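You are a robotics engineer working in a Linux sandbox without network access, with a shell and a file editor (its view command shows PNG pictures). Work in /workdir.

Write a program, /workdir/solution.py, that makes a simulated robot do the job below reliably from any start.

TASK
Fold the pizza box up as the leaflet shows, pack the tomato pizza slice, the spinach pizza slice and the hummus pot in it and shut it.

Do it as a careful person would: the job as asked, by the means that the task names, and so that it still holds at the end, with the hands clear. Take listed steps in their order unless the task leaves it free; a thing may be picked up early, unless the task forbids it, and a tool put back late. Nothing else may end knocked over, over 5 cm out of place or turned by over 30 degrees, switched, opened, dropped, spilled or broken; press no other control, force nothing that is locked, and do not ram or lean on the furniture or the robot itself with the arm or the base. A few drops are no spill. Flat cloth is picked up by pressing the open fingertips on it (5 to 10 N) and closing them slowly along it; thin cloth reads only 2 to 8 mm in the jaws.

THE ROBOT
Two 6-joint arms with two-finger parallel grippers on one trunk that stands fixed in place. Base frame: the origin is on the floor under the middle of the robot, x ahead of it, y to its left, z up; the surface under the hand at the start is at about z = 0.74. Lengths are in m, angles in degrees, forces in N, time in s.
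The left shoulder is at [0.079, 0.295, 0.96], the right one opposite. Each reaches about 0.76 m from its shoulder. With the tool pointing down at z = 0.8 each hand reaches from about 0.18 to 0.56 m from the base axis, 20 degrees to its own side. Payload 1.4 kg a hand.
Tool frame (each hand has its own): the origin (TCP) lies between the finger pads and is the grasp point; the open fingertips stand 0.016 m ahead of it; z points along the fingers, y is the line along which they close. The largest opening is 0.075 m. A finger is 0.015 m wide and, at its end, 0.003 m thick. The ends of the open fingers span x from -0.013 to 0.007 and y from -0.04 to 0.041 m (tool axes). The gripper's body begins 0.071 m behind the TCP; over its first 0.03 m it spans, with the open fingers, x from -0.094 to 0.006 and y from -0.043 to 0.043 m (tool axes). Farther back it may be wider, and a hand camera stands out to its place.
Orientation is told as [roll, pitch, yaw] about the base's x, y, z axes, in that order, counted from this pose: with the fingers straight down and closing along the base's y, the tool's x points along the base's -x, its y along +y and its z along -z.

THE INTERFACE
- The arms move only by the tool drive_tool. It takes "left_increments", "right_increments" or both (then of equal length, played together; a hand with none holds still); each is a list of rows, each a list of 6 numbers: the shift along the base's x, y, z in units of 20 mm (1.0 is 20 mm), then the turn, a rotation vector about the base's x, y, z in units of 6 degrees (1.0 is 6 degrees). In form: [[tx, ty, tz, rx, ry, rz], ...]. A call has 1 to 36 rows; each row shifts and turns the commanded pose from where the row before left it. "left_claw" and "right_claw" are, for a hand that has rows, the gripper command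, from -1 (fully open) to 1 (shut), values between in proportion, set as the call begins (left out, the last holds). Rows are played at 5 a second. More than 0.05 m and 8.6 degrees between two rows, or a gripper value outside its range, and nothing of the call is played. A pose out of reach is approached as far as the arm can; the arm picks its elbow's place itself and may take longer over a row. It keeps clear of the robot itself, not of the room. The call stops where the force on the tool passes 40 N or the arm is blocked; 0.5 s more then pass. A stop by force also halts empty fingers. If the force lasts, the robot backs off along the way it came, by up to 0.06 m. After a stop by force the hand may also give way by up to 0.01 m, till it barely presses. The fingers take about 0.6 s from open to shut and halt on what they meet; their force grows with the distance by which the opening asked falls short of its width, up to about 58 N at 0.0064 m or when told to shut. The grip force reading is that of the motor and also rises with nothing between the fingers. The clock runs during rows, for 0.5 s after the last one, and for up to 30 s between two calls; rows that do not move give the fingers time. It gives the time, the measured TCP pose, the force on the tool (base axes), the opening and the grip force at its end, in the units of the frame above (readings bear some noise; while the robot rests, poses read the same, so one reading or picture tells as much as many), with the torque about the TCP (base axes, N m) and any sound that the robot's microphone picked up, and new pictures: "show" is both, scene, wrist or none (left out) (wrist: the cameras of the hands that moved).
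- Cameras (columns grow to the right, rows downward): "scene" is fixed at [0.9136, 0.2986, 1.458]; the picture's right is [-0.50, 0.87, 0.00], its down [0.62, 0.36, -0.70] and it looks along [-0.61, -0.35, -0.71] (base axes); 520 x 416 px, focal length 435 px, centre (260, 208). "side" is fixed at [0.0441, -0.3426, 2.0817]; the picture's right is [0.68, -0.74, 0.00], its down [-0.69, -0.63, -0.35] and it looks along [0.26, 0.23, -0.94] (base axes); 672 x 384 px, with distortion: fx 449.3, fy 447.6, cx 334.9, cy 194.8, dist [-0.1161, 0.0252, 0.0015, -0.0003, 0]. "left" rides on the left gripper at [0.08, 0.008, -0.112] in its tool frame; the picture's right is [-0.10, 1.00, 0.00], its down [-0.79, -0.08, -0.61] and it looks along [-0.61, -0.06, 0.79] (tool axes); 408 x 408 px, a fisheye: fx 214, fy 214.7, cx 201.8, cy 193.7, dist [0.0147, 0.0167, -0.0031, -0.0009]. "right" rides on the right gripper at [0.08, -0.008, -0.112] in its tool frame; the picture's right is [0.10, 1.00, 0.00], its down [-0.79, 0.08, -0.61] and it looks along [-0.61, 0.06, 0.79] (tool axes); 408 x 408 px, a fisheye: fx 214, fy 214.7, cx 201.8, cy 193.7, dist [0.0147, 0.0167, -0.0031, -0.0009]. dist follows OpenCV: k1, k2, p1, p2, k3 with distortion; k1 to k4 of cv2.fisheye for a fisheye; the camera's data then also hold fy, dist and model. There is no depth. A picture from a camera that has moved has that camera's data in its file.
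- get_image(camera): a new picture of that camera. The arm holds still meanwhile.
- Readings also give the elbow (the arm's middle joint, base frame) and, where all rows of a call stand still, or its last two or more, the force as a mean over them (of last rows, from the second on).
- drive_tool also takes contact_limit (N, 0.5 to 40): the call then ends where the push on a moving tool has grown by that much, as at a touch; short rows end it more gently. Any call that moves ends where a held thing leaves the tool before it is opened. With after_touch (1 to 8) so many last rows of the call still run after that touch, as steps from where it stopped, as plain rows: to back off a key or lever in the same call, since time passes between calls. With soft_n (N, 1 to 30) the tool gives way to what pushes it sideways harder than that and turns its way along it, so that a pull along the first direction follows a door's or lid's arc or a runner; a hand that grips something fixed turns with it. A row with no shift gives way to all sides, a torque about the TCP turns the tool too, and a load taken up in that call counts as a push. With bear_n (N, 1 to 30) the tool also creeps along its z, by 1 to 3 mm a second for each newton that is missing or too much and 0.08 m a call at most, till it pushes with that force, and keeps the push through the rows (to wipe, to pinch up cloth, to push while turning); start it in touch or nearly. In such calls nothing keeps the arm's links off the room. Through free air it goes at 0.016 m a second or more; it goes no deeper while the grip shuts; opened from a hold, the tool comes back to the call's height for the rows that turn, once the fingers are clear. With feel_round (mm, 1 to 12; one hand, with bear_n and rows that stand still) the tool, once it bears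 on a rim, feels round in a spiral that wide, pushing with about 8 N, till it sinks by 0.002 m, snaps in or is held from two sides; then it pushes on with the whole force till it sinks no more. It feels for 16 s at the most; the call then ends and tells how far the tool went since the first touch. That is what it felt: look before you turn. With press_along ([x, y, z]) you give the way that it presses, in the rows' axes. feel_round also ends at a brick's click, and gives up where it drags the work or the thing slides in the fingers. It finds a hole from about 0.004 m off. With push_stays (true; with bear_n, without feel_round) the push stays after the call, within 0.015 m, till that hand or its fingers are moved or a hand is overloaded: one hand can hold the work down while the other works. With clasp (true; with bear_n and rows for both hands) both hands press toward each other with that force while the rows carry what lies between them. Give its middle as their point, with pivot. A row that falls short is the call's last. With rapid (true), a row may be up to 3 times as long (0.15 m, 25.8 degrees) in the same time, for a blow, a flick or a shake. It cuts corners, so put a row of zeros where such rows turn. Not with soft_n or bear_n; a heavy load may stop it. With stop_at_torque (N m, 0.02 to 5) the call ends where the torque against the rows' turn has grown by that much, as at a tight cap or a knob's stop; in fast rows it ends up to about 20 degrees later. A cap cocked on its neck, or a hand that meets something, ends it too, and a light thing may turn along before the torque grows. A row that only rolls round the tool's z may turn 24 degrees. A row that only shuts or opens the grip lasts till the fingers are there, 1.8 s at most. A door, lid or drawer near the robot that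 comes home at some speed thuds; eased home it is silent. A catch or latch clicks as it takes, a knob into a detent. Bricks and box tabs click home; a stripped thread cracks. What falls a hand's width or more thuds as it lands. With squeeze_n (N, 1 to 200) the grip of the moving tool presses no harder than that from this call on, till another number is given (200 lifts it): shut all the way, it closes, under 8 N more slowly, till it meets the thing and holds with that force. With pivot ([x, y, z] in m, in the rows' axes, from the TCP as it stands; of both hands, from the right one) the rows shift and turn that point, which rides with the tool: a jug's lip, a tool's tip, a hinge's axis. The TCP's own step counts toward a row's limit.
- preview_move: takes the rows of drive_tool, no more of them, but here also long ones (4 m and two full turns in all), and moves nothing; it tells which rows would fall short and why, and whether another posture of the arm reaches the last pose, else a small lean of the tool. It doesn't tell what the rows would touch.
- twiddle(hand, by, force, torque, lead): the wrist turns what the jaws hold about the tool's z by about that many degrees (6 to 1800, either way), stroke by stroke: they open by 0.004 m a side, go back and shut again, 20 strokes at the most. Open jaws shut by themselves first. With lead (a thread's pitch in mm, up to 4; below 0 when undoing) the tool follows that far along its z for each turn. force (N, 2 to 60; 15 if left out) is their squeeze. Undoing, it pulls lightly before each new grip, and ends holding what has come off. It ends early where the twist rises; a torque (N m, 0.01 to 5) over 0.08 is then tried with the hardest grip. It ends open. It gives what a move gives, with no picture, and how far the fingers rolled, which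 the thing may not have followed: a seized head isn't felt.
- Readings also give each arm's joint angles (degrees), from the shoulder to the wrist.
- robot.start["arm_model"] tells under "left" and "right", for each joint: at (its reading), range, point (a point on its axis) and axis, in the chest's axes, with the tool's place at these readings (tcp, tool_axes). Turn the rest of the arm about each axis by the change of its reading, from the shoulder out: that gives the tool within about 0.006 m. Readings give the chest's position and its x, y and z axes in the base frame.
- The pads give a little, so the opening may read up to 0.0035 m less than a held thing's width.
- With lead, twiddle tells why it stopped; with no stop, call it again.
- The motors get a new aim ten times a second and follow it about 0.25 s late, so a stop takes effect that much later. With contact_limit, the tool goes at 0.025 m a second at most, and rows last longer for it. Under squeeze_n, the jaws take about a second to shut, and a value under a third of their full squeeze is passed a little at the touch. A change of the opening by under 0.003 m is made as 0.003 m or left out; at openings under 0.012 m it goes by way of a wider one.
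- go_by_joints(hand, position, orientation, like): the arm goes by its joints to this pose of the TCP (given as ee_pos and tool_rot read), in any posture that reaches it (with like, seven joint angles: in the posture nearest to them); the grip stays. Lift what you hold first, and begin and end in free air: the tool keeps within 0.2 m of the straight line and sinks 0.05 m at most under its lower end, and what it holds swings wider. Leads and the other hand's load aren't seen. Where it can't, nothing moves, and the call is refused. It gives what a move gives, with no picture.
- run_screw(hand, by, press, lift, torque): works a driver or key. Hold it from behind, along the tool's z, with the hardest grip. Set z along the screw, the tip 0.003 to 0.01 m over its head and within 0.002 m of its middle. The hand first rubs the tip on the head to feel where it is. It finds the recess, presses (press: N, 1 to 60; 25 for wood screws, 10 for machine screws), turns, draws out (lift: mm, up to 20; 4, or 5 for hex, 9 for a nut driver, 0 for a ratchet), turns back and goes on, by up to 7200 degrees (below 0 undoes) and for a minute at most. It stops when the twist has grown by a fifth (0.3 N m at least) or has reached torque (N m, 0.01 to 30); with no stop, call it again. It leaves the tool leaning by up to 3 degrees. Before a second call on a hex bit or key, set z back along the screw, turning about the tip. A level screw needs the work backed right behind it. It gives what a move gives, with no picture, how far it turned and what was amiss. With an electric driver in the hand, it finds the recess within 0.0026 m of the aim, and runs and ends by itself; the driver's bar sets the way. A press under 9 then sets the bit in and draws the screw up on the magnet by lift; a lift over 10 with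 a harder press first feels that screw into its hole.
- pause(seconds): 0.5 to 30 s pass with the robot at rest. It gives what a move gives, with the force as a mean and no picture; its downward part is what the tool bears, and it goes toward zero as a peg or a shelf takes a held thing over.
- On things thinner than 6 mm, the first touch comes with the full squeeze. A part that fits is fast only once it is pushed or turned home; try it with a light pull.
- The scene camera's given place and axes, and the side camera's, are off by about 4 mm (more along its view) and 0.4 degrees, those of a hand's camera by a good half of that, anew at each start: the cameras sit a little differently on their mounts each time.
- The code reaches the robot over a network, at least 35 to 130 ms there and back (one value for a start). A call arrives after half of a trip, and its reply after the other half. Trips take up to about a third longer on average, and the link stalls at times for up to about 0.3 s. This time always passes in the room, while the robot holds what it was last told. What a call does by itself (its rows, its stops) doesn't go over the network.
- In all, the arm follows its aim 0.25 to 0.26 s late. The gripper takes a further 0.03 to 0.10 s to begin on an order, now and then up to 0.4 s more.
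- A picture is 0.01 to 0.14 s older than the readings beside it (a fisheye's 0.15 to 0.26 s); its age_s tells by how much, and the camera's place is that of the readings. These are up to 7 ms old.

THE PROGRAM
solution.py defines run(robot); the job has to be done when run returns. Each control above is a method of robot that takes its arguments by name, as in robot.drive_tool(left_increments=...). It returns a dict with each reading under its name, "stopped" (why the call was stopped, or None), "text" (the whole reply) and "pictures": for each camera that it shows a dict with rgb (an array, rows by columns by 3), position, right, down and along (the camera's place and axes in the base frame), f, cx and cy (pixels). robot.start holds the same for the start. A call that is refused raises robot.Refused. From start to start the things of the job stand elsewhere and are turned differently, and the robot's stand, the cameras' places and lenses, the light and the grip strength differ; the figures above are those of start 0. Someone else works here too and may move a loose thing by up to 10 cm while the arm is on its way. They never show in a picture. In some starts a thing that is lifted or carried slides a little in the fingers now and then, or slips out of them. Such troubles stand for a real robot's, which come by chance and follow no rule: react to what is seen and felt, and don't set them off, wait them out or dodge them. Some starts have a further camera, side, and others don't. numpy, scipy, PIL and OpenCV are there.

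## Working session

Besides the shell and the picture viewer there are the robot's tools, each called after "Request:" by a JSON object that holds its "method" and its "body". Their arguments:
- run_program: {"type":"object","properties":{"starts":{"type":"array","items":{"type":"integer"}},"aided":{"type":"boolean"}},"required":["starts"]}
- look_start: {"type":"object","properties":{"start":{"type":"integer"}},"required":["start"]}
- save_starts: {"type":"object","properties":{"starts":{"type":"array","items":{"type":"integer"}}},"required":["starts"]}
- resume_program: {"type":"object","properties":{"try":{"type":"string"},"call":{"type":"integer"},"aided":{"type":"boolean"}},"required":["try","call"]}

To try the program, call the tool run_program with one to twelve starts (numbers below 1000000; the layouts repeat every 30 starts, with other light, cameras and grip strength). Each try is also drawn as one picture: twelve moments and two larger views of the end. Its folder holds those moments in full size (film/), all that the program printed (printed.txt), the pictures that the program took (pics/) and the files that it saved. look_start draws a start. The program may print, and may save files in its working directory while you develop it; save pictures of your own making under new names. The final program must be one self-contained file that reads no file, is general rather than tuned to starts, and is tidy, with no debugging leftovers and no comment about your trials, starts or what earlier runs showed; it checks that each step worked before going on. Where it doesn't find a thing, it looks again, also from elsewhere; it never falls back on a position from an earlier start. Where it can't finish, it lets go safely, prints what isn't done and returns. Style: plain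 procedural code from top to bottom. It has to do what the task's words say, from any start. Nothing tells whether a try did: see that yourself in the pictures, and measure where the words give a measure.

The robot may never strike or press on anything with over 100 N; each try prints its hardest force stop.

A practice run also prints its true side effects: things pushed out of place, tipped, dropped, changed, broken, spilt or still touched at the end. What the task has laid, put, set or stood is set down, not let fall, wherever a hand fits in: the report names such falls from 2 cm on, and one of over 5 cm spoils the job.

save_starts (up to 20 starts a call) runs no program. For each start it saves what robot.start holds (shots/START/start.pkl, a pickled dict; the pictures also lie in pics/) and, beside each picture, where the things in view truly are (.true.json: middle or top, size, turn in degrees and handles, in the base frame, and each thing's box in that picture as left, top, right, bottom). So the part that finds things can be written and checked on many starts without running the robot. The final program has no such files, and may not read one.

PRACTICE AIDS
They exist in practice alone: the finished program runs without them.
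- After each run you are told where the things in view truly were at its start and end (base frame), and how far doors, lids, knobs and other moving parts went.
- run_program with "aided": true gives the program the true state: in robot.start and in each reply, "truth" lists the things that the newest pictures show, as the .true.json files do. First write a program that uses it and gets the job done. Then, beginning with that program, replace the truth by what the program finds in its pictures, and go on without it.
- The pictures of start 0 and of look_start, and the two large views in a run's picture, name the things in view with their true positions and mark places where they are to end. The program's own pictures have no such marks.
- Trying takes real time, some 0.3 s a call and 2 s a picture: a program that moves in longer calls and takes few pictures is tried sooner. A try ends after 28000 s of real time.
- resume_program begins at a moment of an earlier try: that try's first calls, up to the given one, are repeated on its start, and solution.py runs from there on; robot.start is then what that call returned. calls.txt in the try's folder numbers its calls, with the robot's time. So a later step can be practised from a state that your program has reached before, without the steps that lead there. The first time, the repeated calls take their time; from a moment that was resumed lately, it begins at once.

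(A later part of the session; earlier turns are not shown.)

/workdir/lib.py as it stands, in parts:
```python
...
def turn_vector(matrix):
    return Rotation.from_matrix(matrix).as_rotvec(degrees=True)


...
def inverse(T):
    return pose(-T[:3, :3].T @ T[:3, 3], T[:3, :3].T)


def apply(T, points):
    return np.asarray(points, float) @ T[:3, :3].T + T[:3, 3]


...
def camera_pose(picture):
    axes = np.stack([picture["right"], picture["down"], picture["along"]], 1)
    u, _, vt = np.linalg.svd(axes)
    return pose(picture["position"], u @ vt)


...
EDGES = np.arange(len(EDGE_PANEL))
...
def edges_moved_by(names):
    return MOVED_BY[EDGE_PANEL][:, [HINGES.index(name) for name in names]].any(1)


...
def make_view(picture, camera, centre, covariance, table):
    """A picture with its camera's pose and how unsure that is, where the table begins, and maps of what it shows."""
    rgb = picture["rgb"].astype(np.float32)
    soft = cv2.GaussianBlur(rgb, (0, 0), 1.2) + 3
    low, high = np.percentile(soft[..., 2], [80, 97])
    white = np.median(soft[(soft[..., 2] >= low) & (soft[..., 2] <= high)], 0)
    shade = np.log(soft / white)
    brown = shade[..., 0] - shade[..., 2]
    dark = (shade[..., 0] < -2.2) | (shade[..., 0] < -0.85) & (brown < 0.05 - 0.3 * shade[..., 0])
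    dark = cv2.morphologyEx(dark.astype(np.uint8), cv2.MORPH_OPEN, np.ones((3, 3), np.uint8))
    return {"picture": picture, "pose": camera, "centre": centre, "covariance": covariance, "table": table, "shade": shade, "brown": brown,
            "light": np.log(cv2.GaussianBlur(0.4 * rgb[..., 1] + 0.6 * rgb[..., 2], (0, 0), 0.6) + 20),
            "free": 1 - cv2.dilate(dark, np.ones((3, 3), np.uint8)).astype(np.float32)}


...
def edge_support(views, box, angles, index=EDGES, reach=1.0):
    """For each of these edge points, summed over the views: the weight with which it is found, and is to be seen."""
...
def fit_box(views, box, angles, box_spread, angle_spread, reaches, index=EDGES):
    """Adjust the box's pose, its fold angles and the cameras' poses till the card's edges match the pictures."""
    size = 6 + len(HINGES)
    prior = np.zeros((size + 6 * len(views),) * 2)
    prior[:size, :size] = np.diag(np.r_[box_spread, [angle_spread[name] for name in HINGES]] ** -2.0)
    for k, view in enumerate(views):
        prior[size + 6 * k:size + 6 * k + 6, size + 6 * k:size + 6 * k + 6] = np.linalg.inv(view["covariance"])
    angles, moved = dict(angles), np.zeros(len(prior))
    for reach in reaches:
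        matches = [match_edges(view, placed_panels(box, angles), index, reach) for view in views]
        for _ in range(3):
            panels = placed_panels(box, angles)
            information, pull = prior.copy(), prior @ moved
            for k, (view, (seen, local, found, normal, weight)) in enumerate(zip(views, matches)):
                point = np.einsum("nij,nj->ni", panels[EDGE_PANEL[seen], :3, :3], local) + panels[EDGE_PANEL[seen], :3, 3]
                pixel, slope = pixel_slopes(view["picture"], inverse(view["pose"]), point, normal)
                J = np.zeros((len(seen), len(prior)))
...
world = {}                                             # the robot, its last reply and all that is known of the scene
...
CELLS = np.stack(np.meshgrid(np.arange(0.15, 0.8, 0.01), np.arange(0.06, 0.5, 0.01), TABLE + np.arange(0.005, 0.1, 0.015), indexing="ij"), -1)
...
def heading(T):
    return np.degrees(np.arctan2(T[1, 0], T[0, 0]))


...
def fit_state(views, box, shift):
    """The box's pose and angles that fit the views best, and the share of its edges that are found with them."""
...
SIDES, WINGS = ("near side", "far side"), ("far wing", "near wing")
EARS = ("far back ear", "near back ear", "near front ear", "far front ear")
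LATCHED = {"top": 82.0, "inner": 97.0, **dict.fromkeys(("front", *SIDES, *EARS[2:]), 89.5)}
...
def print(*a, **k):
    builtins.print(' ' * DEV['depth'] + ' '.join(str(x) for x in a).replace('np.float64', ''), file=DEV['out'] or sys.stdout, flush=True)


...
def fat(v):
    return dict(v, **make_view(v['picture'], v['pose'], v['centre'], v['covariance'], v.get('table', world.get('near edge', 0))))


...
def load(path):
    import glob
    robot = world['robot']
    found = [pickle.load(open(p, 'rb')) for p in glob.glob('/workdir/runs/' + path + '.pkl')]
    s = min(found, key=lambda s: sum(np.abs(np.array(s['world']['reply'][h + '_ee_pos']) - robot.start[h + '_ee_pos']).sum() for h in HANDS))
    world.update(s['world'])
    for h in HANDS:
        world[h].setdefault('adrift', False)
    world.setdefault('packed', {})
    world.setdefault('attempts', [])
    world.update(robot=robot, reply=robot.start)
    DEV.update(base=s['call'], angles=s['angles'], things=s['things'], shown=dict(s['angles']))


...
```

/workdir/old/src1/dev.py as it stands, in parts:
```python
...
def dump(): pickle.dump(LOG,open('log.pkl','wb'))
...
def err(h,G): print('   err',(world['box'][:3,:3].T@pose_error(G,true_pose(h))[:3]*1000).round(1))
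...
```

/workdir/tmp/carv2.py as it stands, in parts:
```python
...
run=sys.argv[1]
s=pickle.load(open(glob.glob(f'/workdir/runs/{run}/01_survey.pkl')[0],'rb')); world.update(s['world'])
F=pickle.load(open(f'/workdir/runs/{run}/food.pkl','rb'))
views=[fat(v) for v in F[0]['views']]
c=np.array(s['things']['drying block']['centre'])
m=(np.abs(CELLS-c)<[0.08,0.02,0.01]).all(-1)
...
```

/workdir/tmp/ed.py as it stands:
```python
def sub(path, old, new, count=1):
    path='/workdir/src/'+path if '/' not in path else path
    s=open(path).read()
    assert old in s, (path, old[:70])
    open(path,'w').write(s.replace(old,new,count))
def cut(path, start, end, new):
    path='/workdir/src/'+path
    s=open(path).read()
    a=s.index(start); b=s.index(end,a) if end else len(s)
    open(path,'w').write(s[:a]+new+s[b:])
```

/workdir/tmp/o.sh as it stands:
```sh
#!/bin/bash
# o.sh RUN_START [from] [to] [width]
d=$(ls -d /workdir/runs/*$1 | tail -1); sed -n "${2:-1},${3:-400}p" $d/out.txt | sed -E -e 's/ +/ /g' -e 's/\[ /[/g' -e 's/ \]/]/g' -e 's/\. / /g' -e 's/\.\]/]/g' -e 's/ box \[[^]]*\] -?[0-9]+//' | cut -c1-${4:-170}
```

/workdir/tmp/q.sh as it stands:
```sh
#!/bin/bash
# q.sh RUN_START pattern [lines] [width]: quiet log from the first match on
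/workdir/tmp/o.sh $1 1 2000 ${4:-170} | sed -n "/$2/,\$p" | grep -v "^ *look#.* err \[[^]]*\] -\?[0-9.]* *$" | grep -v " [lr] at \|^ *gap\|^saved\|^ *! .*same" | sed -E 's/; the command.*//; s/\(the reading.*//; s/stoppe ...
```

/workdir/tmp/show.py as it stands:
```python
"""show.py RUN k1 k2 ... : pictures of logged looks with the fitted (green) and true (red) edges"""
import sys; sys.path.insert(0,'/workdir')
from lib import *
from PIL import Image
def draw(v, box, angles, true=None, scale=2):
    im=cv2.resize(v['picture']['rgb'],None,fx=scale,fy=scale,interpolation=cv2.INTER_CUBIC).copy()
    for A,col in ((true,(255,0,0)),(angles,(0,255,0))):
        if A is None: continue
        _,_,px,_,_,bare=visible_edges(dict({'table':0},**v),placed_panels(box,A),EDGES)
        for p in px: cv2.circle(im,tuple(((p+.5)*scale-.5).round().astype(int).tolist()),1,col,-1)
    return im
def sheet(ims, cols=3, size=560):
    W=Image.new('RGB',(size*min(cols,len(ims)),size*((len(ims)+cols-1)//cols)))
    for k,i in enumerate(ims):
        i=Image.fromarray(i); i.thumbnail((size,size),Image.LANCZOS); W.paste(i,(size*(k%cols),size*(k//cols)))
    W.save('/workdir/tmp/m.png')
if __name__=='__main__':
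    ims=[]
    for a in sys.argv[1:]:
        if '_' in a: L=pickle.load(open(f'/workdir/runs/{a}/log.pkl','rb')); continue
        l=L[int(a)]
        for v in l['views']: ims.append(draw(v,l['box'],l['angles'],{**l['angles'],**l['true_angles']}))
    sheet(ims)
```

View /workdir/tmp/m.png

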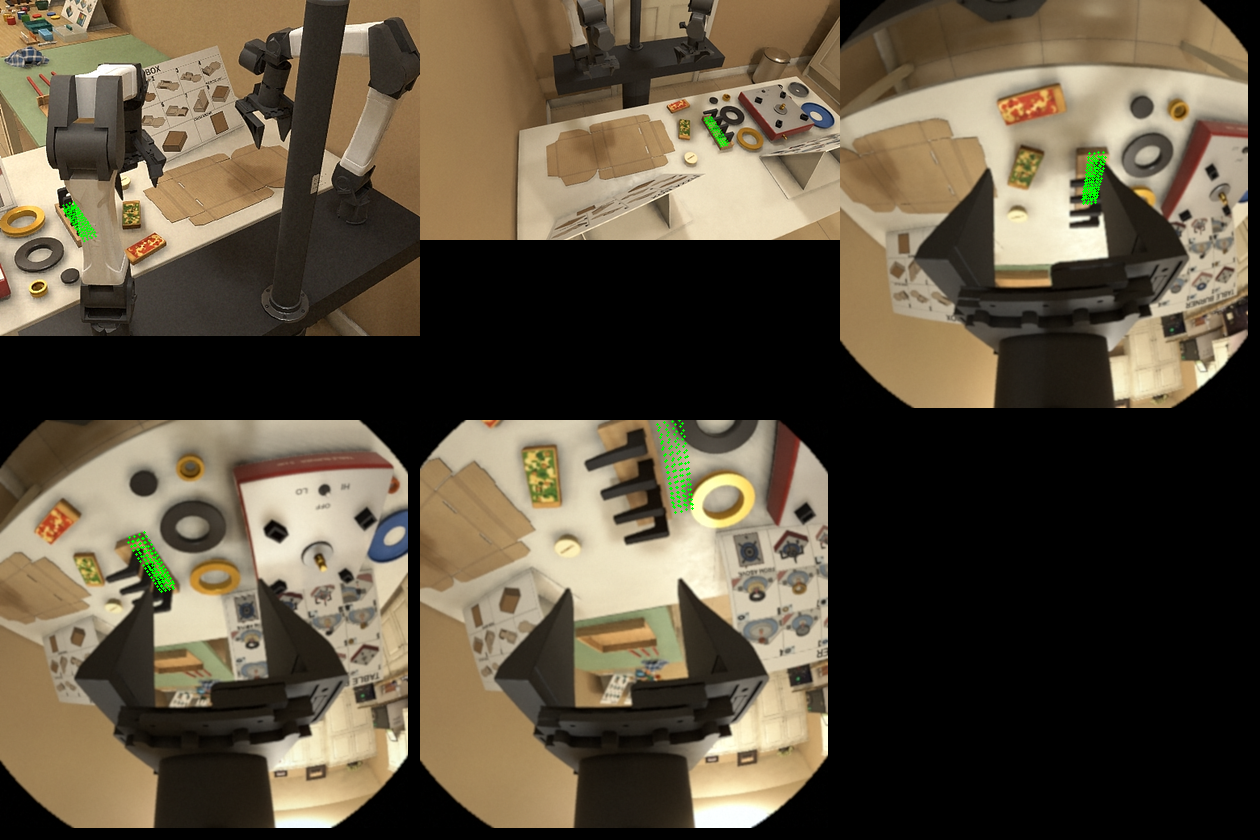

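```bash
cd /workdir; cat > tmp/carv3.py <<'EOF'
import sys; sys.path.insert(0,'/workdir'); sys.path.insert(0,'/workdir/tmp')
from lib import *
import glob
for d in sorted(glob.glob('/workdir/runs/'+sys.argv[1])):
    try: F=pickle.load(open(d+'/food.pkl','rb'))
    except Exception: continue
    s=pickle.load(open(d+'/01_survey.pkl','rb')); world.update(s['world'])
    c=np.array(s['things']['drying block']['centre']) if 'drying block' in s['things'] else None
    m=(np.abs(CELLS-c)<[0.07,0.02,0.01]).all(-1)
    print(d[-7:],s['call'],f"{world['taken'][m].mean():.2f}",*[f"{((v['pose'][:3,3]-v['picture']['position'])*1000).round(0)}{turn_vector(v['pose'][:3,:3]@camera_pose(v['picture'])[:3,:3].T).round(0)}".replace('.','') for v in F[0]['views'] if v['camera']=='left'])
EOF
python3 tmp/carv3.py '10[04]_start*' | sed -E 's/ +/ /g'; sed -n 235,300p src/b_track.py
```

```text
start10 10 1.00 [ -4 -17 -2][-0 -3 4] [ -0 -14 5][ 1 -1 3] [ -3 -20 1][-0 -3 4]
start11 10 1.00 [-0 -1 5][0 2 0] [-2 -2 4][-2 1 -0] [-2 2 2][ 0 2 -1]
start12 10 1.00 [-17 2 5][-1 1 2] [-17 -6 2][-2 -0 1] [-15 2 3][-1 1 1]
start13 10 1.00 [ 6 11 -1][ 1 1 -4] [ 4 10 0][ 1 1 -4] [ 4 13 1][ 3 1 -3]
start14 10 1.00 [ 3 12 -4][ 1 -1 -3] [ 0 8 -3][ 1 -1 -2] [ 3 10 -1][ 1 -1 -2]
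start15 10 1.00 [-4 9 0][ 1 -0 -4] [-2 7 0][ 1 -0 -4] [-2 9 -0][ 2 -0 -4]
start16 10 1.00 [-4 -2 -1][-0 -1 -0] [ 0 -5 0][ 1 -2 -0] [-1 -3 -1][ 0 -1 0]
start17 10 1.00 [13 -2 2][2 1 0] [11 -2 4][-0 2 0] [11 -1 1][1 1 0]
start18 10 1.00 [ 7 9 -5][ 3 -1 -1] [ 2 5 -1][2 1 0] [ 4 7 -1][ 3 -0 0]
    for view in views:
        _, point, _, aside, bare = edges_from(view["pose"][:3, 3], placed_panels(box, angles), EDGES[::3])
        out = aside[bare] @ box[:3, :3] * [1, 1, 0]
        card = np.clip((view["brown"] - 0.14) / 0.16, 0, 1)
        probes.append((view, apply(inverse(box), point[bare]), out / (np.sqrt(dot(out, out)) + 1e-9),
                       card * view["free"], (1 - card) * view["free"]))

    def scorer(gap):
        return lambda places, R: sum((seen_at(view, card, places + (point - gap * out) @ R.T)
                                      * seen_at(view, table, places + (point + gap * out) @ R.T)).sum(1)
                                     for view, point, out, card, table in probes)

    rough = best_places(scorer(0.015), box, reach, 0.02, np.arange(-spin, spin + 1, 7.5), 5)
    return max((best_places(scorer(0.007), T, 0.018, 0.006, np.arange(-8, 9, 2))[0] for _, T in rough), key=lambda p: p[0])[1]


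FINGER_OUTLINE = [
    [(8.3, -39.1, 11.3), (7.7, -44.0, -14.0), (8.1, -52.3, -34.8), (7.9, -59.2, -51.3), (8.1, -59.2, -69.3)],
    [(-35.2, -37.4, -32.9), (-16.0, -36.4, -4.7), (6.2, -35.8, 12.0)],
    [(1.3, 36.6, 17.0), (-24.2, 37.1, -9.3), (-45.9, 37.4, -42.2)],
    [(8.0, 60.6, -58.7), (7.6, 60.0, -52.4), (8.6, 50.9, -34.3), (8.4, 43.0, -14.5), (7.8, 39.2, 10.3)],
    [(3.2, -5.5, -61.5), (2.5, -25.8, -61.0)], [(2.3, 18.3, -71.8), (2.2, -1.1, -71.8)]]


def fit_mount(picture, mount, mirror):
    """Where a hand's camera truly sits on the tool, from the outline of the open fingers (mm, of the right hand)."""
    pieces = np.array([pair for line in FINGER_OUTLINE for pair in zip(line, line[1:])]) * [1, mirror, 1] / 1000
    span = pieces[:, 1] - pieces[:, 0]
    point = (pieces[:, :1] + span[:, None] * np.linspace(0.1, 0.9, 7)[:, None]).reshape(-1, 3)
    along = np.repeat(span, 7, 0) * 0.02 * mirror
    red = cv2.GaussianBlur(picture["rgb"][..., 0].astype(np.float32), (0, 0), 0.7)
    prior, moved = np.diag(np.repeat([0.002, 0.25], 3) ** -2.0), np.zeros(6)
    for reach in (12, 7, 4, 2.5, 2):
        pixel, ahead = project(picture, apply(inverse(mount), np.stack([point, point + along])))
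        normal = (ahead - pixel)[:, ::-1] * [-1, 1] / np.linalg.norm(ahead - pixel, axis=1)[:, None]
        steps = np.arange(-reach - 1, reach + 1.01, 0.25)
        line = sample(red, pixel[:, None] + steps[None, :, None] * normal[:, None])
        rise = (line[:, 8:] - line[:, :-8]) * (line[:, :-8] < 90)
        error, slope = steps[4:-4][rise.argmax(1)], pixel_slopes(picture, inverse(mount), point, normal)[1]
        J, step = -np.c_[slope, np.radians(np.cross(point - mount[:3, 3], slope))], np.zeros(6)
        for _ in range(4):
            weight = 0.5 * (rise.max(1) > 25) / ((reach / 6) ** 2 + (error - J @ step) ** 2)
            step = np.linalg.solve(J.T @ (J * weight[:, None]) + prior, J.T @ (weight * error) - prior @ moved)
        moved += step
        mount = pose(step[:3]) @ about(mount[:3, 3], step[3:]) @ mount
    return mount, np.mean((rise.max(1) > 25) & (np.abs(error - J @ step) < 0.6))


# ---------------------------------------------------------------- finding the food
# A piece's frame has its origin in the middle of its top; a slice has its crust at +y.

TOMATO, SPINACH, POT = "tomato pizza slice", "spinach pizza slice", "hummus pot"
FOOD_SIZE = {TOMATO: mm(48, 104, 16), SPINACH: mm(48, 104, 16), POT: mm(52, 52, 21)}
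RING = np.array([[cosd(a), sind(a), 0] for a in range(0, 360, 15)])


def ramp(value, low, high):
    return np.clip((value - low) / (high - low), 0, 1)


def slice_scorer(view, name, gap):
    """Rates places by how well a rectangle of topping, of this slice's colour, and the bread under it end where they should."""
    red, yellow = view["shade"][..., 0] - view["shade"][..., 1], view["shade"][..., 1] - view["shade"][..., 2]
    sauce = ramp(red, 0.42, 0.58) * ramp(red - yellow, -0.15, 0.05) if name == TOMATO else ramp(-red, -0.04, 0.08) * ramp(yellow, 0.2, 0.35)
    topping = np.maximum(sauce, ramp(-red, -0.24, -0.14) * ramp(yellow, 0.3, 0.42))
    rim = [(s * 21.5, y, 0, s, 0, 0) for s in (-1, 1) for y in np.linspace(-44, 32, 10)]Traceback (most recent call last):
  File "/workdir/tmp/carv3.py", line 7, in <module>
    s=pickle.load(open(d+'/01_survey.pkl','rb')); world.update(s['world'])
                  ~~~~^^^^^^^^^^^^^^^^^^^^^^^^^
FileNotFoundError: [Errno 2] No such file or directory: '/workdir/runs/100_start19/01_survey.pkl'
```

```bash
cd /workdir; python3 tmp/carv3.py '104_start*' | sed -E 's/ +/ /g'; tmp/q.sh 104_start28 "> pack_next" 60; tmp/q.sh 104_start19 "> raise_far" 22
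```

```text
start13 10 1.00 [ 5 11 -0][ 1 1 -4] [ 4 10 1][ 1 1 -4] [ 4 12 1][ 3 1 -3]
start19 14 0.79 [ -0 35 -15][ 0 0 -2] [-18 28 -17][ 1 -0 -1] [ 5 42 -14][ 2 1 -1]
start20 10 1.00 [-3 -1 2][1 0 1] [-4 -2 4][-0 0 1] [-4 -1 1][1 0 0]
start21 10 1.00 [ 2 -2 -2][-0 -2 1] [ 3 -2 1][ 1 -2 1] [ 3 -3 1][-0 -2 1]
start22 10 1.00 [ 9 7 -4][ 4 1 -1] [4 5 0][ 2 3 -0] [ 5 7 -3][4 1 0]
start23 10 0.99 [ 2 13 -2][1 2 1] [-5 8 -4][-1 2 1] [-0 15 -3][1 2 0]
start24 10 1.00 [-2 -9 -4][-2 -4 -1] [ 4 -4 -2][ 1 -4 -2] [ 1 -10 -1][-0 -4 -1]
start25 14 0.15 [-22 -52 1][ 2 -3 3] [ 19 -52 13][2 1 4] [-15 -74 7][ 1 -2 2]
start26 10 1.00 [ -6 -10 4][-1 -0 2] [ 1 -11 3][-1 -1 1] [ -3 -10 3][-2 -0 1]
start27 14 0.88 [22 37 -4][-0 1 -4] [ 4 43 -6][ 1 0 -4] [22 47 -2][ 1 1 -3]
start28 10 1.00 [-3 14 4][ 1 -0 -1] [-7 10 4][ 1 -0 -1] [-3 15 3][ 1 0 -1]
start29 10 0.98 [1 1 3][-0 3 1] [-2 -3 -0][-3 2 0] [-2 5 -1][-0 3 0]
> pack_next 
 > fetch tomato pizza slice
 grip 18.7 [325.6 187.7] -62 7
 > pick tomato pizza slice 7
 rise -2.4
 rise -1.4
 touch -0.0 after 1
 > put tomato pizza slice 7
 STOPPED (left hand): the held thing left the tool
 in hand [-29.6 35.4] 0.0 was 4.9 to [-27 -37]
 food#6 tomato 1.50 err [0 6] 8
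> pack_next 
 > fetch tomato pizza slice
 grip 21.5 [324 184] -56 7
 > pick tomato pizza slice 7
 rise -4.4
 rise 0.9
 touch 3.4 after 1
 > put tomato pizza slice 7
 in hand [16.2 3] 0.69 was -1.8 to [-27 -37]
 touch 1.7 after 1
 t [-35.2 -31.3] -91
 touch 5.7 after 1
 touch 5.5 after 1
 look#57 left 0.83err [4 6] -0.8 OFF {nbe: 91/85}
 t [-27 -31.3] -90
> pack_next 
 > fetch spinach pizza slice
 grip 1.4 [571 99.9] -80 35
 > pick spinach pizza slice 35
 rise 3.3
 rise 0.5
 touch 2.1 after 1
 touch -0.2 after 1
 > put spinach pizza slice 35
 look#58 left 0.70err [6 5] -0.8 OFF {nbe: 89/85, fbe: 89/85}
 in hand [-10.3 2.7] 0.63 was -3.5 to [-27 31]
 touch 6.1 after 1
 look#59 left 0.83err [5 4] -0.7 {back: 36} OFF {nbe: 91/85, back: 42/36, fbe: 90/85}
 t [-28.5 -30.6] -92
 s [-2.8 26.2] 89
 look#60 left 0.75err [5 3] -0.4 OFF {nbe: 91/85, back: 41/36, lid: -5/-1, fbe: 90/85}
 touch 5.3 after 1
 touch 5.2 after 1
 look#61 left 0.88err [6 8] -0.8 OFF {fbe: 90/85}
 t [-28.2 -37.1] -91
 s [-29.6 22.8] 88
> pack_next 
 > fetch hummus pot
 grip -93.0 [711.5 122] 90 23
 > draw_in hummus pot
 touch rating 7.7 ('left', array([0., 0., 0])) z [0.74, -0.2, -0.64] x [-0.62, -0.56, -0.54]
 rise 0.2
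 touch 4.7 after 1
 dragged [-79.8 0 0] tip [630 131.6 747.3] true [0.693, 0.115, 0.763]
 food#23 hummus 0.32 MISSED err [69 20]
 food#24 hummus 1.31 err [-2 11]
 grip -93.0 [691.2 126] 90 23
 > draw_in hummus pot
 touch rating 9.5 ('left', array([0., 0., 0])) z [0.74, -0.2, -0.64] x [-0.62, 0.17, -0.77]
> raise_far_side 
 > first_lift far side 0 5
 look#8 right 0.64err [-1 3] -0.3 OFF {nbe: -19/-24}
 pinched -2.9, inner finger at [1.9 2.6 1.4]
 STOPPED (right hand): the arm was blocked (hand on something outside); the comman
 STOPPED (right hand): the held thing left the tool
 rolled [(-2.9), (-3.2), (-3.2), (-3.2), (-4.3), (-4.3), (-49.1)]
 > first_lift inner 0 5
 look#9 right 0.70err [1 3] 0.2 {fs: 14} OFF {nbe: -19/-24}
 pinched 3.4, inner finger at [-2 -1.2 1.9]
 rolled [(3.2), (2.9), (2.9), (2.6), (2.3), (1.8), (1.0)]
 > press_down left -45 50 25
 look#10 left 0.52err [2 5] 0.4 {inner: 12} OFF {nbe: -19/-24}
 > sweep far side -35 155
 look#11 right 0.64err [2 5] 0.2 OFF {nbe: -19/-24}
 swept to 157 lever 38 extra 2.0
 look#12 right 0.70err [3 4] 0.2 {fs: 91, fbe: -30, ffe: -30} 
 NOTE left hand out of reach, approached as far as the arm can: row 2 (row 2: the arm would meet the other arm; short by 0.019 m and 0.0 degrees)
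 ! Halted the arm would meet the other arm
> clear_hands 
> raise_far_side 
> fold_ears 
```

```bash
cd /workdir; ls runs/104_start25/pics | head -24 | tr '\n' ' '; cat runs/104_start25/pics/$(ls runs/104_start25/pics | grep json | head -1) | tr -d ' \n' | cut -c1-500; echo; head -14 runs/104_start25/calls.txt | tr '\n' ';'; cat build.py
```

```text
000_left.json 000_left.png 000_right.json 000_right.png 000_scene.json 000_scene.png 000_side.json 000_side.png 003_scene.json 003_scene.png 004_side.json 004_side.png 005_left.json 005_left.png 006_right.json 006_right.png 008_left.json 008_left.png 010_scene.json 010_scene.png 011_side.json 011_side.png 013_left.json 013_left.png {"position":[0.1829,0.0857,1.1268],"right":[0.1086,0.9941,0.0023],"down":[0.7837,-0.087,0.6149],"along":[0.6115,-0.065,-0.7886],"f":214.0,"cx":201.8,"cy":193.7,"fy":214.7,"dist":[0.0147,0.0167,-0.0031,-0.0009],"model":"fisheye","age_s":0.173}

1 2.0 s drive_tool;2 4.0 s drive_tool;3 4.0 s get_image;4 4.1 s get_image;5 5.5 s get_image;6 5.6 s get_image;7 9.0 s drive_tool;8 9.0 s get_image;9 9.2 s get_image;10 9.2 s get_image;11 12.4 s drive_tool;12 12.4 s get_image;13 12.6 s get_image;14 12.6 s get_image;#!/usr/bin/env python3
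"""build.py            -> solution.py is the final program
   build.py 'code'     -> the final program + src/dev.py, whose run() executes the code given"""
import re, sys, glob, os
parts = sorted(glob.glob('/workdir/src/[a-z]_*.py'))
text = ''
for p in parts:
    s = re.sub(r'^from [a-z]_\w+ import \*\n+', '', open(p).read(), flags=re.M)
    text += s.rstrip('\n') + '\n\n\n'
text = text.rstrip('\n') + '\n'
open('/workdir/final.py', 'w').write(text)
dev = open('/workdir/src/dev.py').read()
open('/workdir/lib.py', 'w').write(text + '\n\n' + dev)
if len(sys.argv) > 1:
    body = sys.argv[1] if sys.argv[1] != '-' else sys.stdin.read()
    text += '\n\n' + dev + '\n\ndef script():\n' + ''.join('    ' + l + '\n' for l in body.strip('\n').split('\n')) + '\n\nrun = dev_run\n'
open('/workdir/solution.py', 'w').write(text)
compile(text, 'solution.py', 'exec')
print(len(open('/workdir/final.py').read().split('\n')), 'lines')
```

```bash
cd /workdir; cp lib.py tmp/lib_old.py; cat > tmp/reg.py <<'EOF'
"""reg.py LIB 'RUNGLOB' out [all]: refit logged looks (those with doubts), save errors"""
import sys; sys.path.insert(0,'/workdir'); sys.path.insert(0,'/workdir/tmp')
import importlib, glob, pickle, numpy as np, time
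lib=importlib.import_module(sys.argv[1]); world=lib.world
out=[]
for d in sorted(glob.glob('/workdir/runs/'+sys.argv[2])):
    try: L=pickle.load(open(d+'/log.pkl','rb')); S=pickle.load(open(d+'/01_survey.pkl','rb'))
    except Exception: continue
    world['near edge']=S['world']['near edge']
    for i,l in enumerate(L):
        p=l['prior']
        if not l['true_angles'] or not (p['doubts'] or len(sys.argv)>4 and i%4==0): continue
        world.update(box=p['box'],angles=dict(p['angles']),doubts=dict(p['doubts']),play=dict(p['play']),cameras=p['cameras'])
        cams=[]; views=[]
        for v in l['given']:
            if v['camera'] in cams or (cams and cams[0] in('left','right') and v['camera'] not in('left','right') and 'shift' not in l['kw']): break
            cams.append(v['camera']); views.append(lib.fat(v))
        box,angles,share=lib.fit_state(views,world['box'],l['kw'].get('shift',.002))
        E=lib.inverse(l['true_box'])@box
        T=l['true_angles']; err={k:angles[k]-v for k,v in T.items() if k not in('top','inner')}
        err['bend']=angles['top']+angles['inner']-T.get('top',0)-T.get('inner',0)
        out.append(dict(run=d.split('/')[-1],i=i,share=share,err=err,doubts=list(p['doubts']),pos=E[:2,3]*1000,yaw=lib.heading(E),true=T))
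pickle.dump(out,open('/workdir/tmp/'+sys.argv[3]+'.pkl','wb'))
EOF
cat > tmp/regs.py <<'EOF'
import pickle,sys,numpy as np
for n in sys.argv[1:]:
    R=pickle.load(open(f'/workdir/tmp/{n}.pkl','rb'))
    E=[(abs(r['err'].get('bend' if k in('top','inner') else k,0)),r['run'][2:].replace('_start','/'),r['i'],k,r['err'].get('bend' if k in('top','inner') else k,0),r['share']) for r in R for k in r['doubts'] if k!='top']
    e=np.array([x[0] for x in E])
    print(n,len(R),'share %.3f'%np.mean([r['share'] for r in R]),'low',sum(r['share']<0.56 for r in R),'median %.2f'%np.median(e),'>4:',(e>4).sum(),'>8:',(e>8).sum(),'yaw %.2f'%np.mean([abs(r['yaw']) for r in R]))
    print('  ','; '.join(f'{x[1]}#{x[2]} {x[3]} {x[4]:.0f}' for x in sorted(E,reverse=True)[:22] if x[0]>6))
EOF
python3 - <<'EOF'
import sys; sys.path.insert(0,'/workdir/tmp')
from ed import *
sub('b_track.py','''    dark = cv2.morphologyEx(dark.astype(np.uint8), cv2.MORPH_OPEN, np.ones((3, 3), np.uint8))
    return {"picture": picture, "pose": camera, "centre"''','''    dark = cv2.morphologyEx(dark.astype(np.uint8), cv2.MORPH_OPEN, np.ones((3, 3), np.uint8))
    _, labels, blots, _ = cv2.connectedComponentsWithStats(dark)
    dark *= blots[labels, cv2.CC_STAT_AREA] > 250
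    return {"picture": picture, "pose": camera, "given": camera, "centre"''')
sub('b_track.py','''    angles, moved = dict(angles), np.zeros(len(prior))
''','''    strayed = [view["pose"] @ inverse(view["given"]) for view in views]
    moved = np.r_[np.zeros(size), *(np.r_[apply(T, view["centre"]) - view["centre"], turn_vector(T[:3, :3])] for T, view in zip(strayed, views))]
    angles = dict(angles)
''')
EOF
./build.py; (time python3 tmp/reg.py lib_old '104_start*' r_old) 2>&1 | grep real & (python3 tmp/reg.py lib '104_start*' r_new); wait; python3 tmp/regs.py r_old r_new
```

```text
2229 lines
real	2m4.282s
r_old 123 share 0.777 low 4 median 1.02 >4: 36 >8: 23 yaw 0.87
   4/25#49 inner 173; 4/25#56 inner 170; 4/25#58 inner 127; 4/25#42 inner 108; 4/25#56 front 95; 4/25#42 front 95; 4/25#58 front 95; 4/25#49 front 94; 4/25#51 inner 72; 4/25#54 front 53; 4/25#47 front 48; 4/21#66 flap -47; 4/25#40 front 46; 4/25#36 front 44; 4/25#25 far front ear 22; 4/20#21 far side 21; 4/23#66 far wing -20; 4/25#54 inner -20; 4/20#21 far front ear -17; 4/22#75 flap -16; 4/25#44 front 11; 4/21#66 lid -10
r_new 123 share 0.781 low 3 median 1.19 >4: 36 >8: 27 yaw 0.82
   4/25#40 inner 172; 4/25#56 inner 171; 4/25#42 inner 170; 4/25#49 inner 169; 4/25#58 front 98; 4/25#49 front 96; 4/25#40 front 95; 4/25#42 front 95; 4/25#56 front 95; 4/25#44 inner 93; 4/25#58 inner 77; 4/25#51 inner 74; 4/25#36 front 57; 4/25#54 front 53; 4/25#47 front 48; 4/21#66 flap -46; 4/25#25 far front ear 22; 4/20#21 far side 21; 4/23#66 far wing -21; 4/25#54 inner -19; 4/20#21 far front ear -17; 4/22#75 flap -16
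```

```bash
cd /workdir; python3 tmp/show.py 104_start25 36 25 104_start23 66 104_start21 66; tmp/o.sh 104_start25 1 400 170 | grep -A12 "> scoop" | head -14
```

```text
 > scoop 
 look#35 left 0.67 corr [3 -3 6] err [1 2] -0.7 
 look#36 left,right 0.68 corr [9 3 -8] [-0 -2 -2] err [0 3] -0.6 
 look#37 left,right 0.71 corr [5 -3 -5] [0 -0 -0] err [0 3] -0.7 
saved 05_fold_front at call 420 t 739.0
> fold_front 
 > press_down right -10 -35 22
 look#38 right 0.77 corr [-1 -0 4] err [1 4] -0.7 
 > scoop 
 look#39 left 0.67 corr [1 -1 0] err [1 3] -0.7 OFF {bend: 9/14}
 look#40 left,right 0.59 corr [5 1 -5] [-1 -1 -3] err [-1 3] 0.3 OFF {front: 47/1}
 > prebend 
 look#41 left 0.67 corr [0 -4 5] err [0 1] -0.6 OFF {front: 49/1}
 (box [392 -173] 10) in l at [-13.5 117.1 38.5] F [0 0 0] w 36.0/0 
```

View /workdir/tmp/m.png

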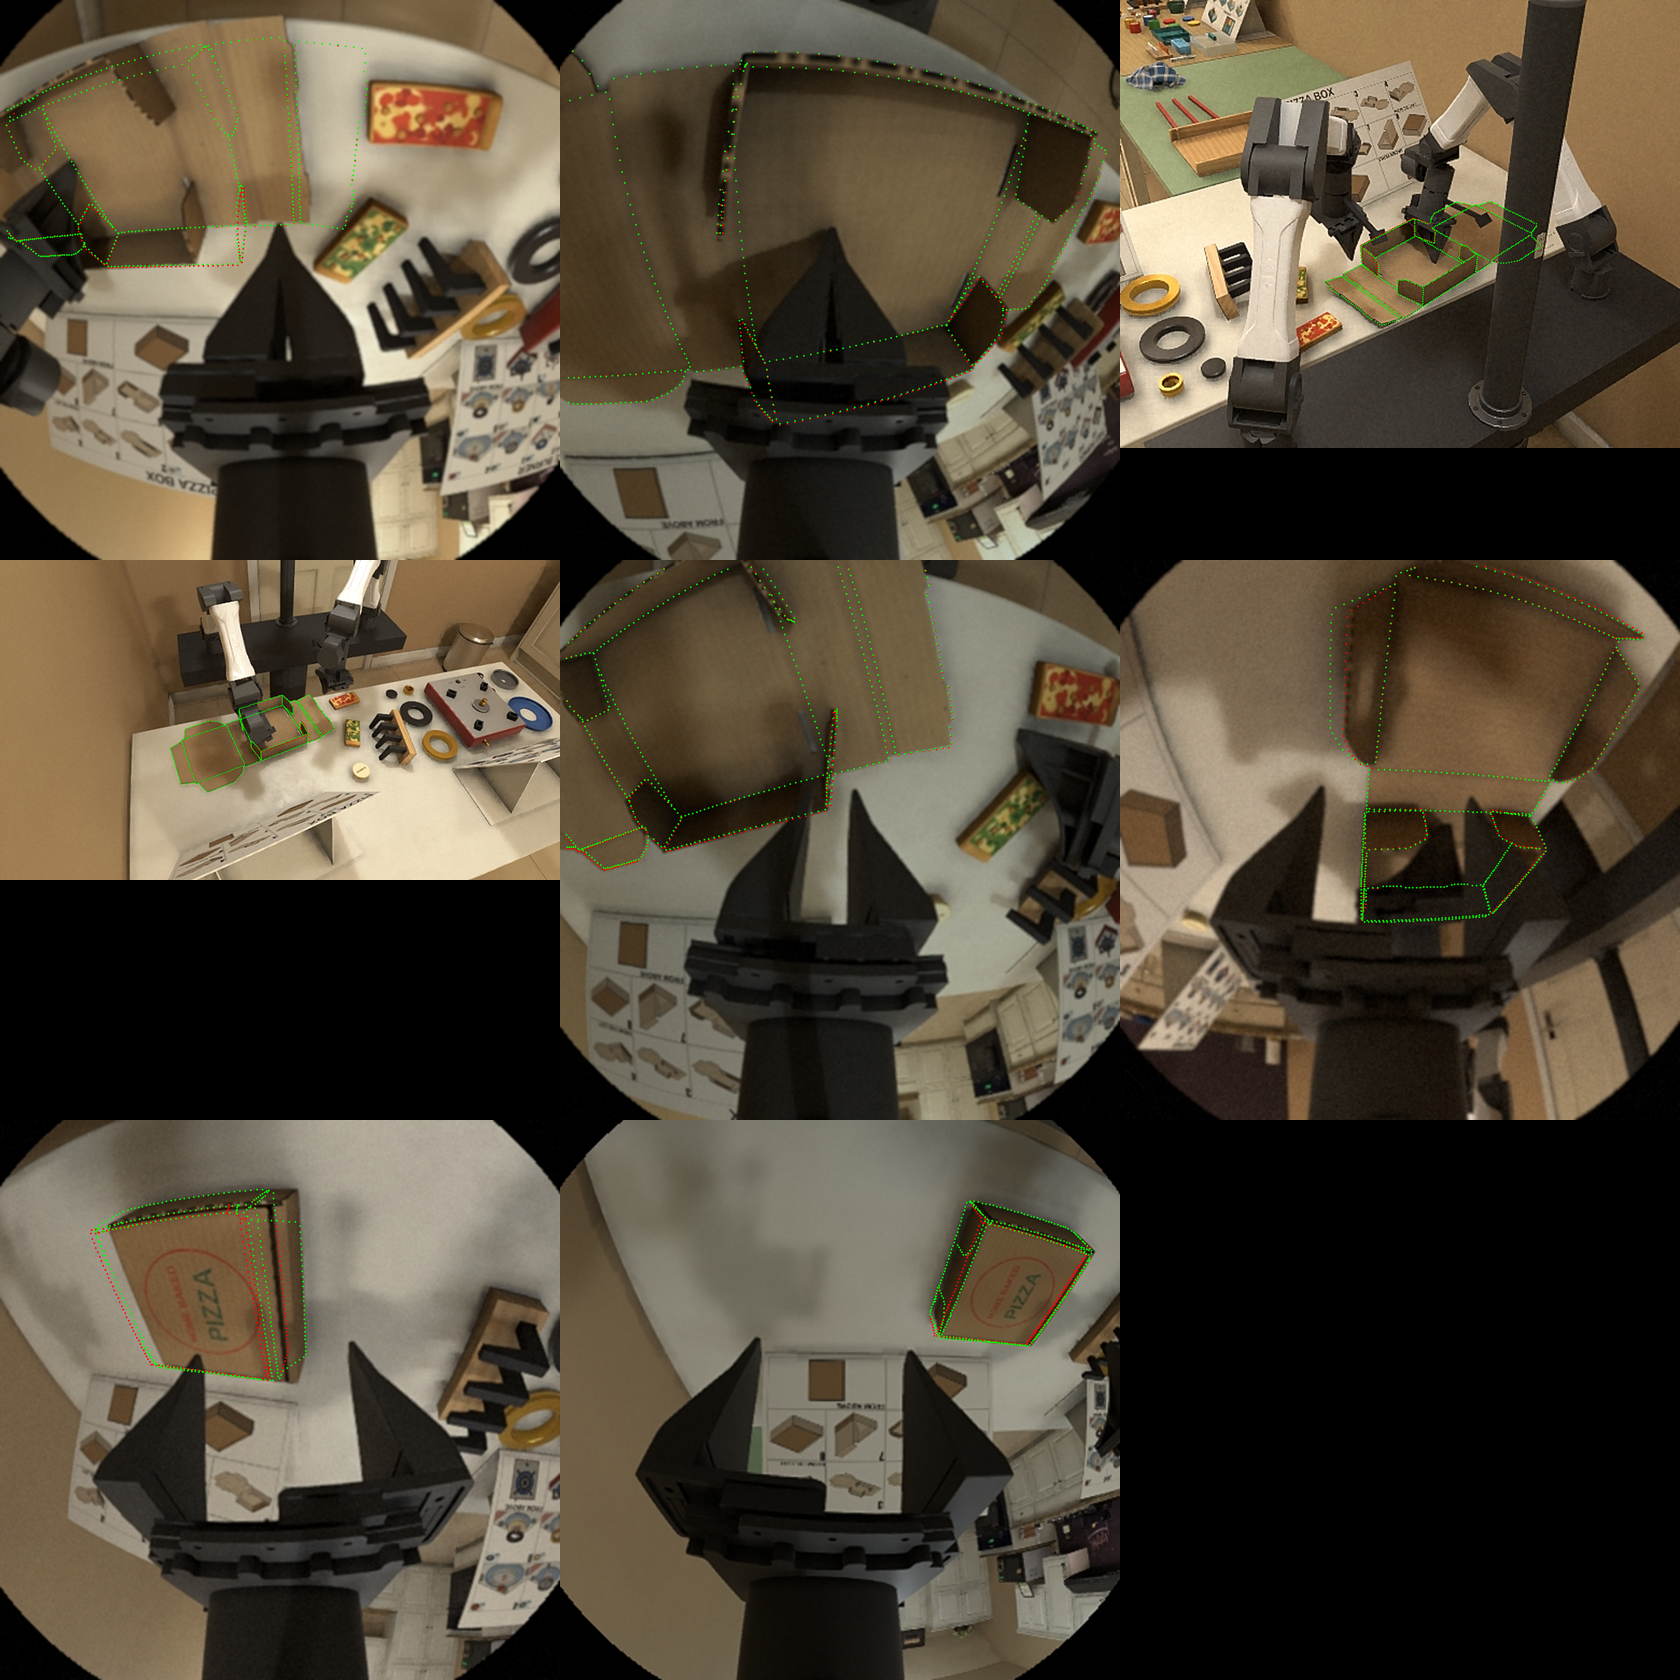

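```bash
cd /workdir; cat > tmp/t1.py <<'EOF'
import sys; sys.path.insert(0,'/workdir'); sys.path.insert(0,'/workdir/tmp')
from lib import *
import lib, show
L=pickle.load(open('/workdir/runs/104_start20/log.pkl','rb')); l=L[21]; p=l['prior']
world.update(box=p['box'],angles=dict(p['angles']),doubts=dict(p['doubts']),play=dict(p['play']),cameras=p['cameras']); world['near edge']=0.28
v=fat(l['given'][0]); v['pose']=l['views'][0]['pose']
print(p['doubts'],{k:round(p['angles'][k]) for k in p['doubts']})
idx=EDGES[edges_moved_by(['far side'])]
for ear in (-20,-1):
  out=[]
  for a in range(60,104,2):
    A={**l['angles'],'far side':a,'far front ear':ear,'far back ear':ear}
    f,d=edge_support([v],l['box'],A,idx,1.5); out.append(f"{a}:{f.sum():.0f}/{d.sum():.0f}")
  print(ear,' '.join(out))
im=v['picture']['rgb'].copy(); im2=im.copy(); im2[v['free']==0]=(255,0,255)
cv2.imwrite('/workdir/tmp/m.png',cv2.resize(np.hstack([im[:230,110:230],im2[:230,110:230]]),None,fx=3,fy=3,interpolation=cv2.INTER_NEAREST)[...,::-1])
EOF
python3 tmp/t1.py
```

```text
{'far side': 25, 'far front ear': 25, 'far back ear': 25} {'far side': 88, 'far front ear': -20, 'far back ear': -20}
-20 60:8/60 62:7/60 64:13/59 66:14/60 68:16/59 70:27/58 72:34/59 74:35/60 76:35/60 78:26/59 80:21/60 82:24/61 84:30/62 86:35/63 88:36/61 90:38/62 92:44/57 94:41/57 96:33/56 98:28/55 100:26/55 102:26/56
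-1 60:19/63 62:24/63 64:31/63 66:31/64 68:38/64 70:48/63 72:62/63 74:61/63 76:54/63 78:43/63 80:26/62 82:24/62 84:25/62 86:24/61 88:23/60 90:22/56 92:32/53 94:31/53 96:23/53 98:20/53 100:18/53 102:16/53
```

View /workdir/tmp/m.png

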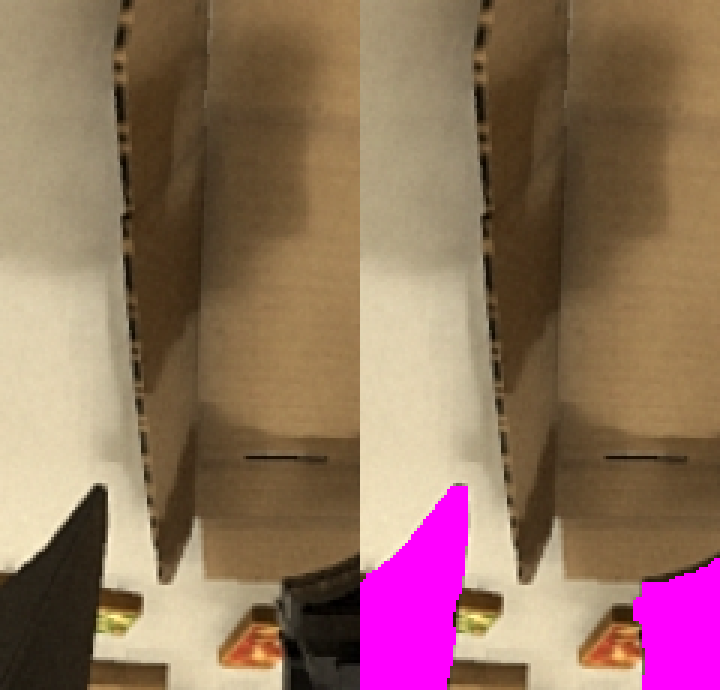

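```bash
cd /workdir; cat > tmp/dr.py <<'EOF'
import pickle,sys,numpy as np
np.set_printoptions(suppress=True,precision=1,linewidth=200)
L=pickle.load(open(f'/workdir/runs/{sys.argv[1]}/log.pkl','rb'))
c0=L[int(sys.argv[2])]['call']
for r in pickle.load(open(f'/workdir/runs/{sys.argv[1]}/drive.pkl','rb')):
    if c0<r['call']<=c0+int(sys.argv[3]):
        print(r['call'],r['hand'][0],'went',(r['went'][:3]*1000).round(1),np.degrees(r['went'][3:]).round(1),'gap',(r['gap']-r['went'][:3]*1000).round(0),'F',np.array(r['force']),len(r['rows']),r['line'][-1],(r['stopped'] or '')[25:45])
EOF
python3 tmp/dr.py 104_start26 42 14; echo; python3 tmp/dr.py 104_start23 57 9; grep -n "def first_lift" runs/104_start26/solution.py;  grep -n "def sweep" runs/104_start26/solution.py
```

```text
443 r went [  1.2   0.9 -64.2] [-0.2  0.5 -1.1] gap [ 4.  1. -8.] F [-3.4 -0.2  4.1] 11 move:828 
444 r went [0.2 0.9 0.2] [ 0.  -0.   0.1] gap [ 8.  2. -0.] F [-3.9 -1.7  3.7] 3 settle:858 
445 r went [ 0.4 -2.6  0.4] [ 0.   0.  -0.2] gap [ 8.  1. -1.] F [-3.8  0.1  3.3] 3 settle:858 
446 r went [-0.4  1.   0.1] [-0.  -0.   0.1] gap [ 8.  2. -1.] F [-2.8 -0.8  2.5] 3 settle:858 
447 r went [ 0.1  0.9 -0.1] [ 0.  -0.   0.1] gap [ 8.  2. -1.] F [ 1.9 -0.1  2.8] 3 settle:858 
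448 r went [-4.2 -0.2 -0.9] [ 0.2 -0.8 -0. ] gap [-30.  -3.  -1.] F [6.6 0.5 3.2] 10 go:1420 
449 r went [-23.2  -3.8   4.1] [-0.8  3.6 -0.7] gap [-15.  -3.   8.] F [ 8.1  0.4 -0.4] 5 go:1420 
450 r went [-24.5  -4.3   4.5] [-0.6  3.9  0.1] gap [ 5.  4. 16.] F [ 7.6 -0.1 -2.3] 5 go:1420 
452 r went [5.9 3.3 4.5] [ 1.1 -6.9  0.5] gap [8. 4. 3.] F [-6.7 -1.8  1.9] 10 go:1420 
453 r went [14.1  6.8 70.1] [ 0.6 -0.3  0.2] gap [10.  1. 21.] F [ 1.3 -0.9 -3.9] 14 move:828 
455 l went [-4.7 -1.1 -0.2] [ 0.5  0.8 -0.5] gap [-51.  78. -86.] F [-1.4  2.  22.6] 2 lean_on:794 
456 r went [-166.3  -16.4  -22.8] [ 0.4 -7.2  0.5] gap [ 3. -1.  2.] F [ 0.6 -0.1  3. ] 12 move:828 

587 r went [ 4.2  3.4 -6.2] [ 0.2 -0.8  0.3] gap [12.  6. -1.] F [-9.3 -1.4  3.7] 6 move:828 
588 r went [ 0.3 -0.4  0.2] [-0.1 -0.1  0. ] gap [17.  2.  8.] F [-4.8 -0.7  0.4] 3 settle:858 
589 r went [ 0.2 -0.4 -0.3] [-0.   0.  -0.1] gap [17.  2.  8.] F [-5.1 -0.9  0.3] 3 settle:858 
590 r went [0.2 1.3 0.5] [ 0.1 -0.1  0.2] gap [16.  5.  8.] F [-4.3 -1.9  0. ] 3 settle:858 
591 r went [ 0.7 -0.5 -0.2] [ 0.  -0.1 -0.1] gap [16.  2.  8.] F [-4.9 -0.5  0.4] 3 settle:858 
592 r went [ 0.8  0.7 -6.2] [-0.1 -0.   0.2] gap [11.  3. -3.] F [-9.8 -1.5  3.3] 8 move:828 
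593 r went [-0.9  1.  -0.9] [ 0.4  0.1 -0.2] gap [ -8.   9. -30.] F [-6.8 -2.  11.6] 5 first_lift:1356 
594 r went [ 6.3  1.3 -1.5] [ 0.5 -2.5  0.4] gap [-19.   6. -21.] F [ 3.4 -1.1  5.4] 9 first_lift:1357 
595 r went [-1.6  0.6 -1.4] [ 0.2  0.6 -0. ] gap [-47.  10. -60.] F [-2.9 -0.7 24.5] 6 first_lift:1359 
1338:def first_lift(name, along, inside):
1387:def sweep(name, along, axes, top):
```

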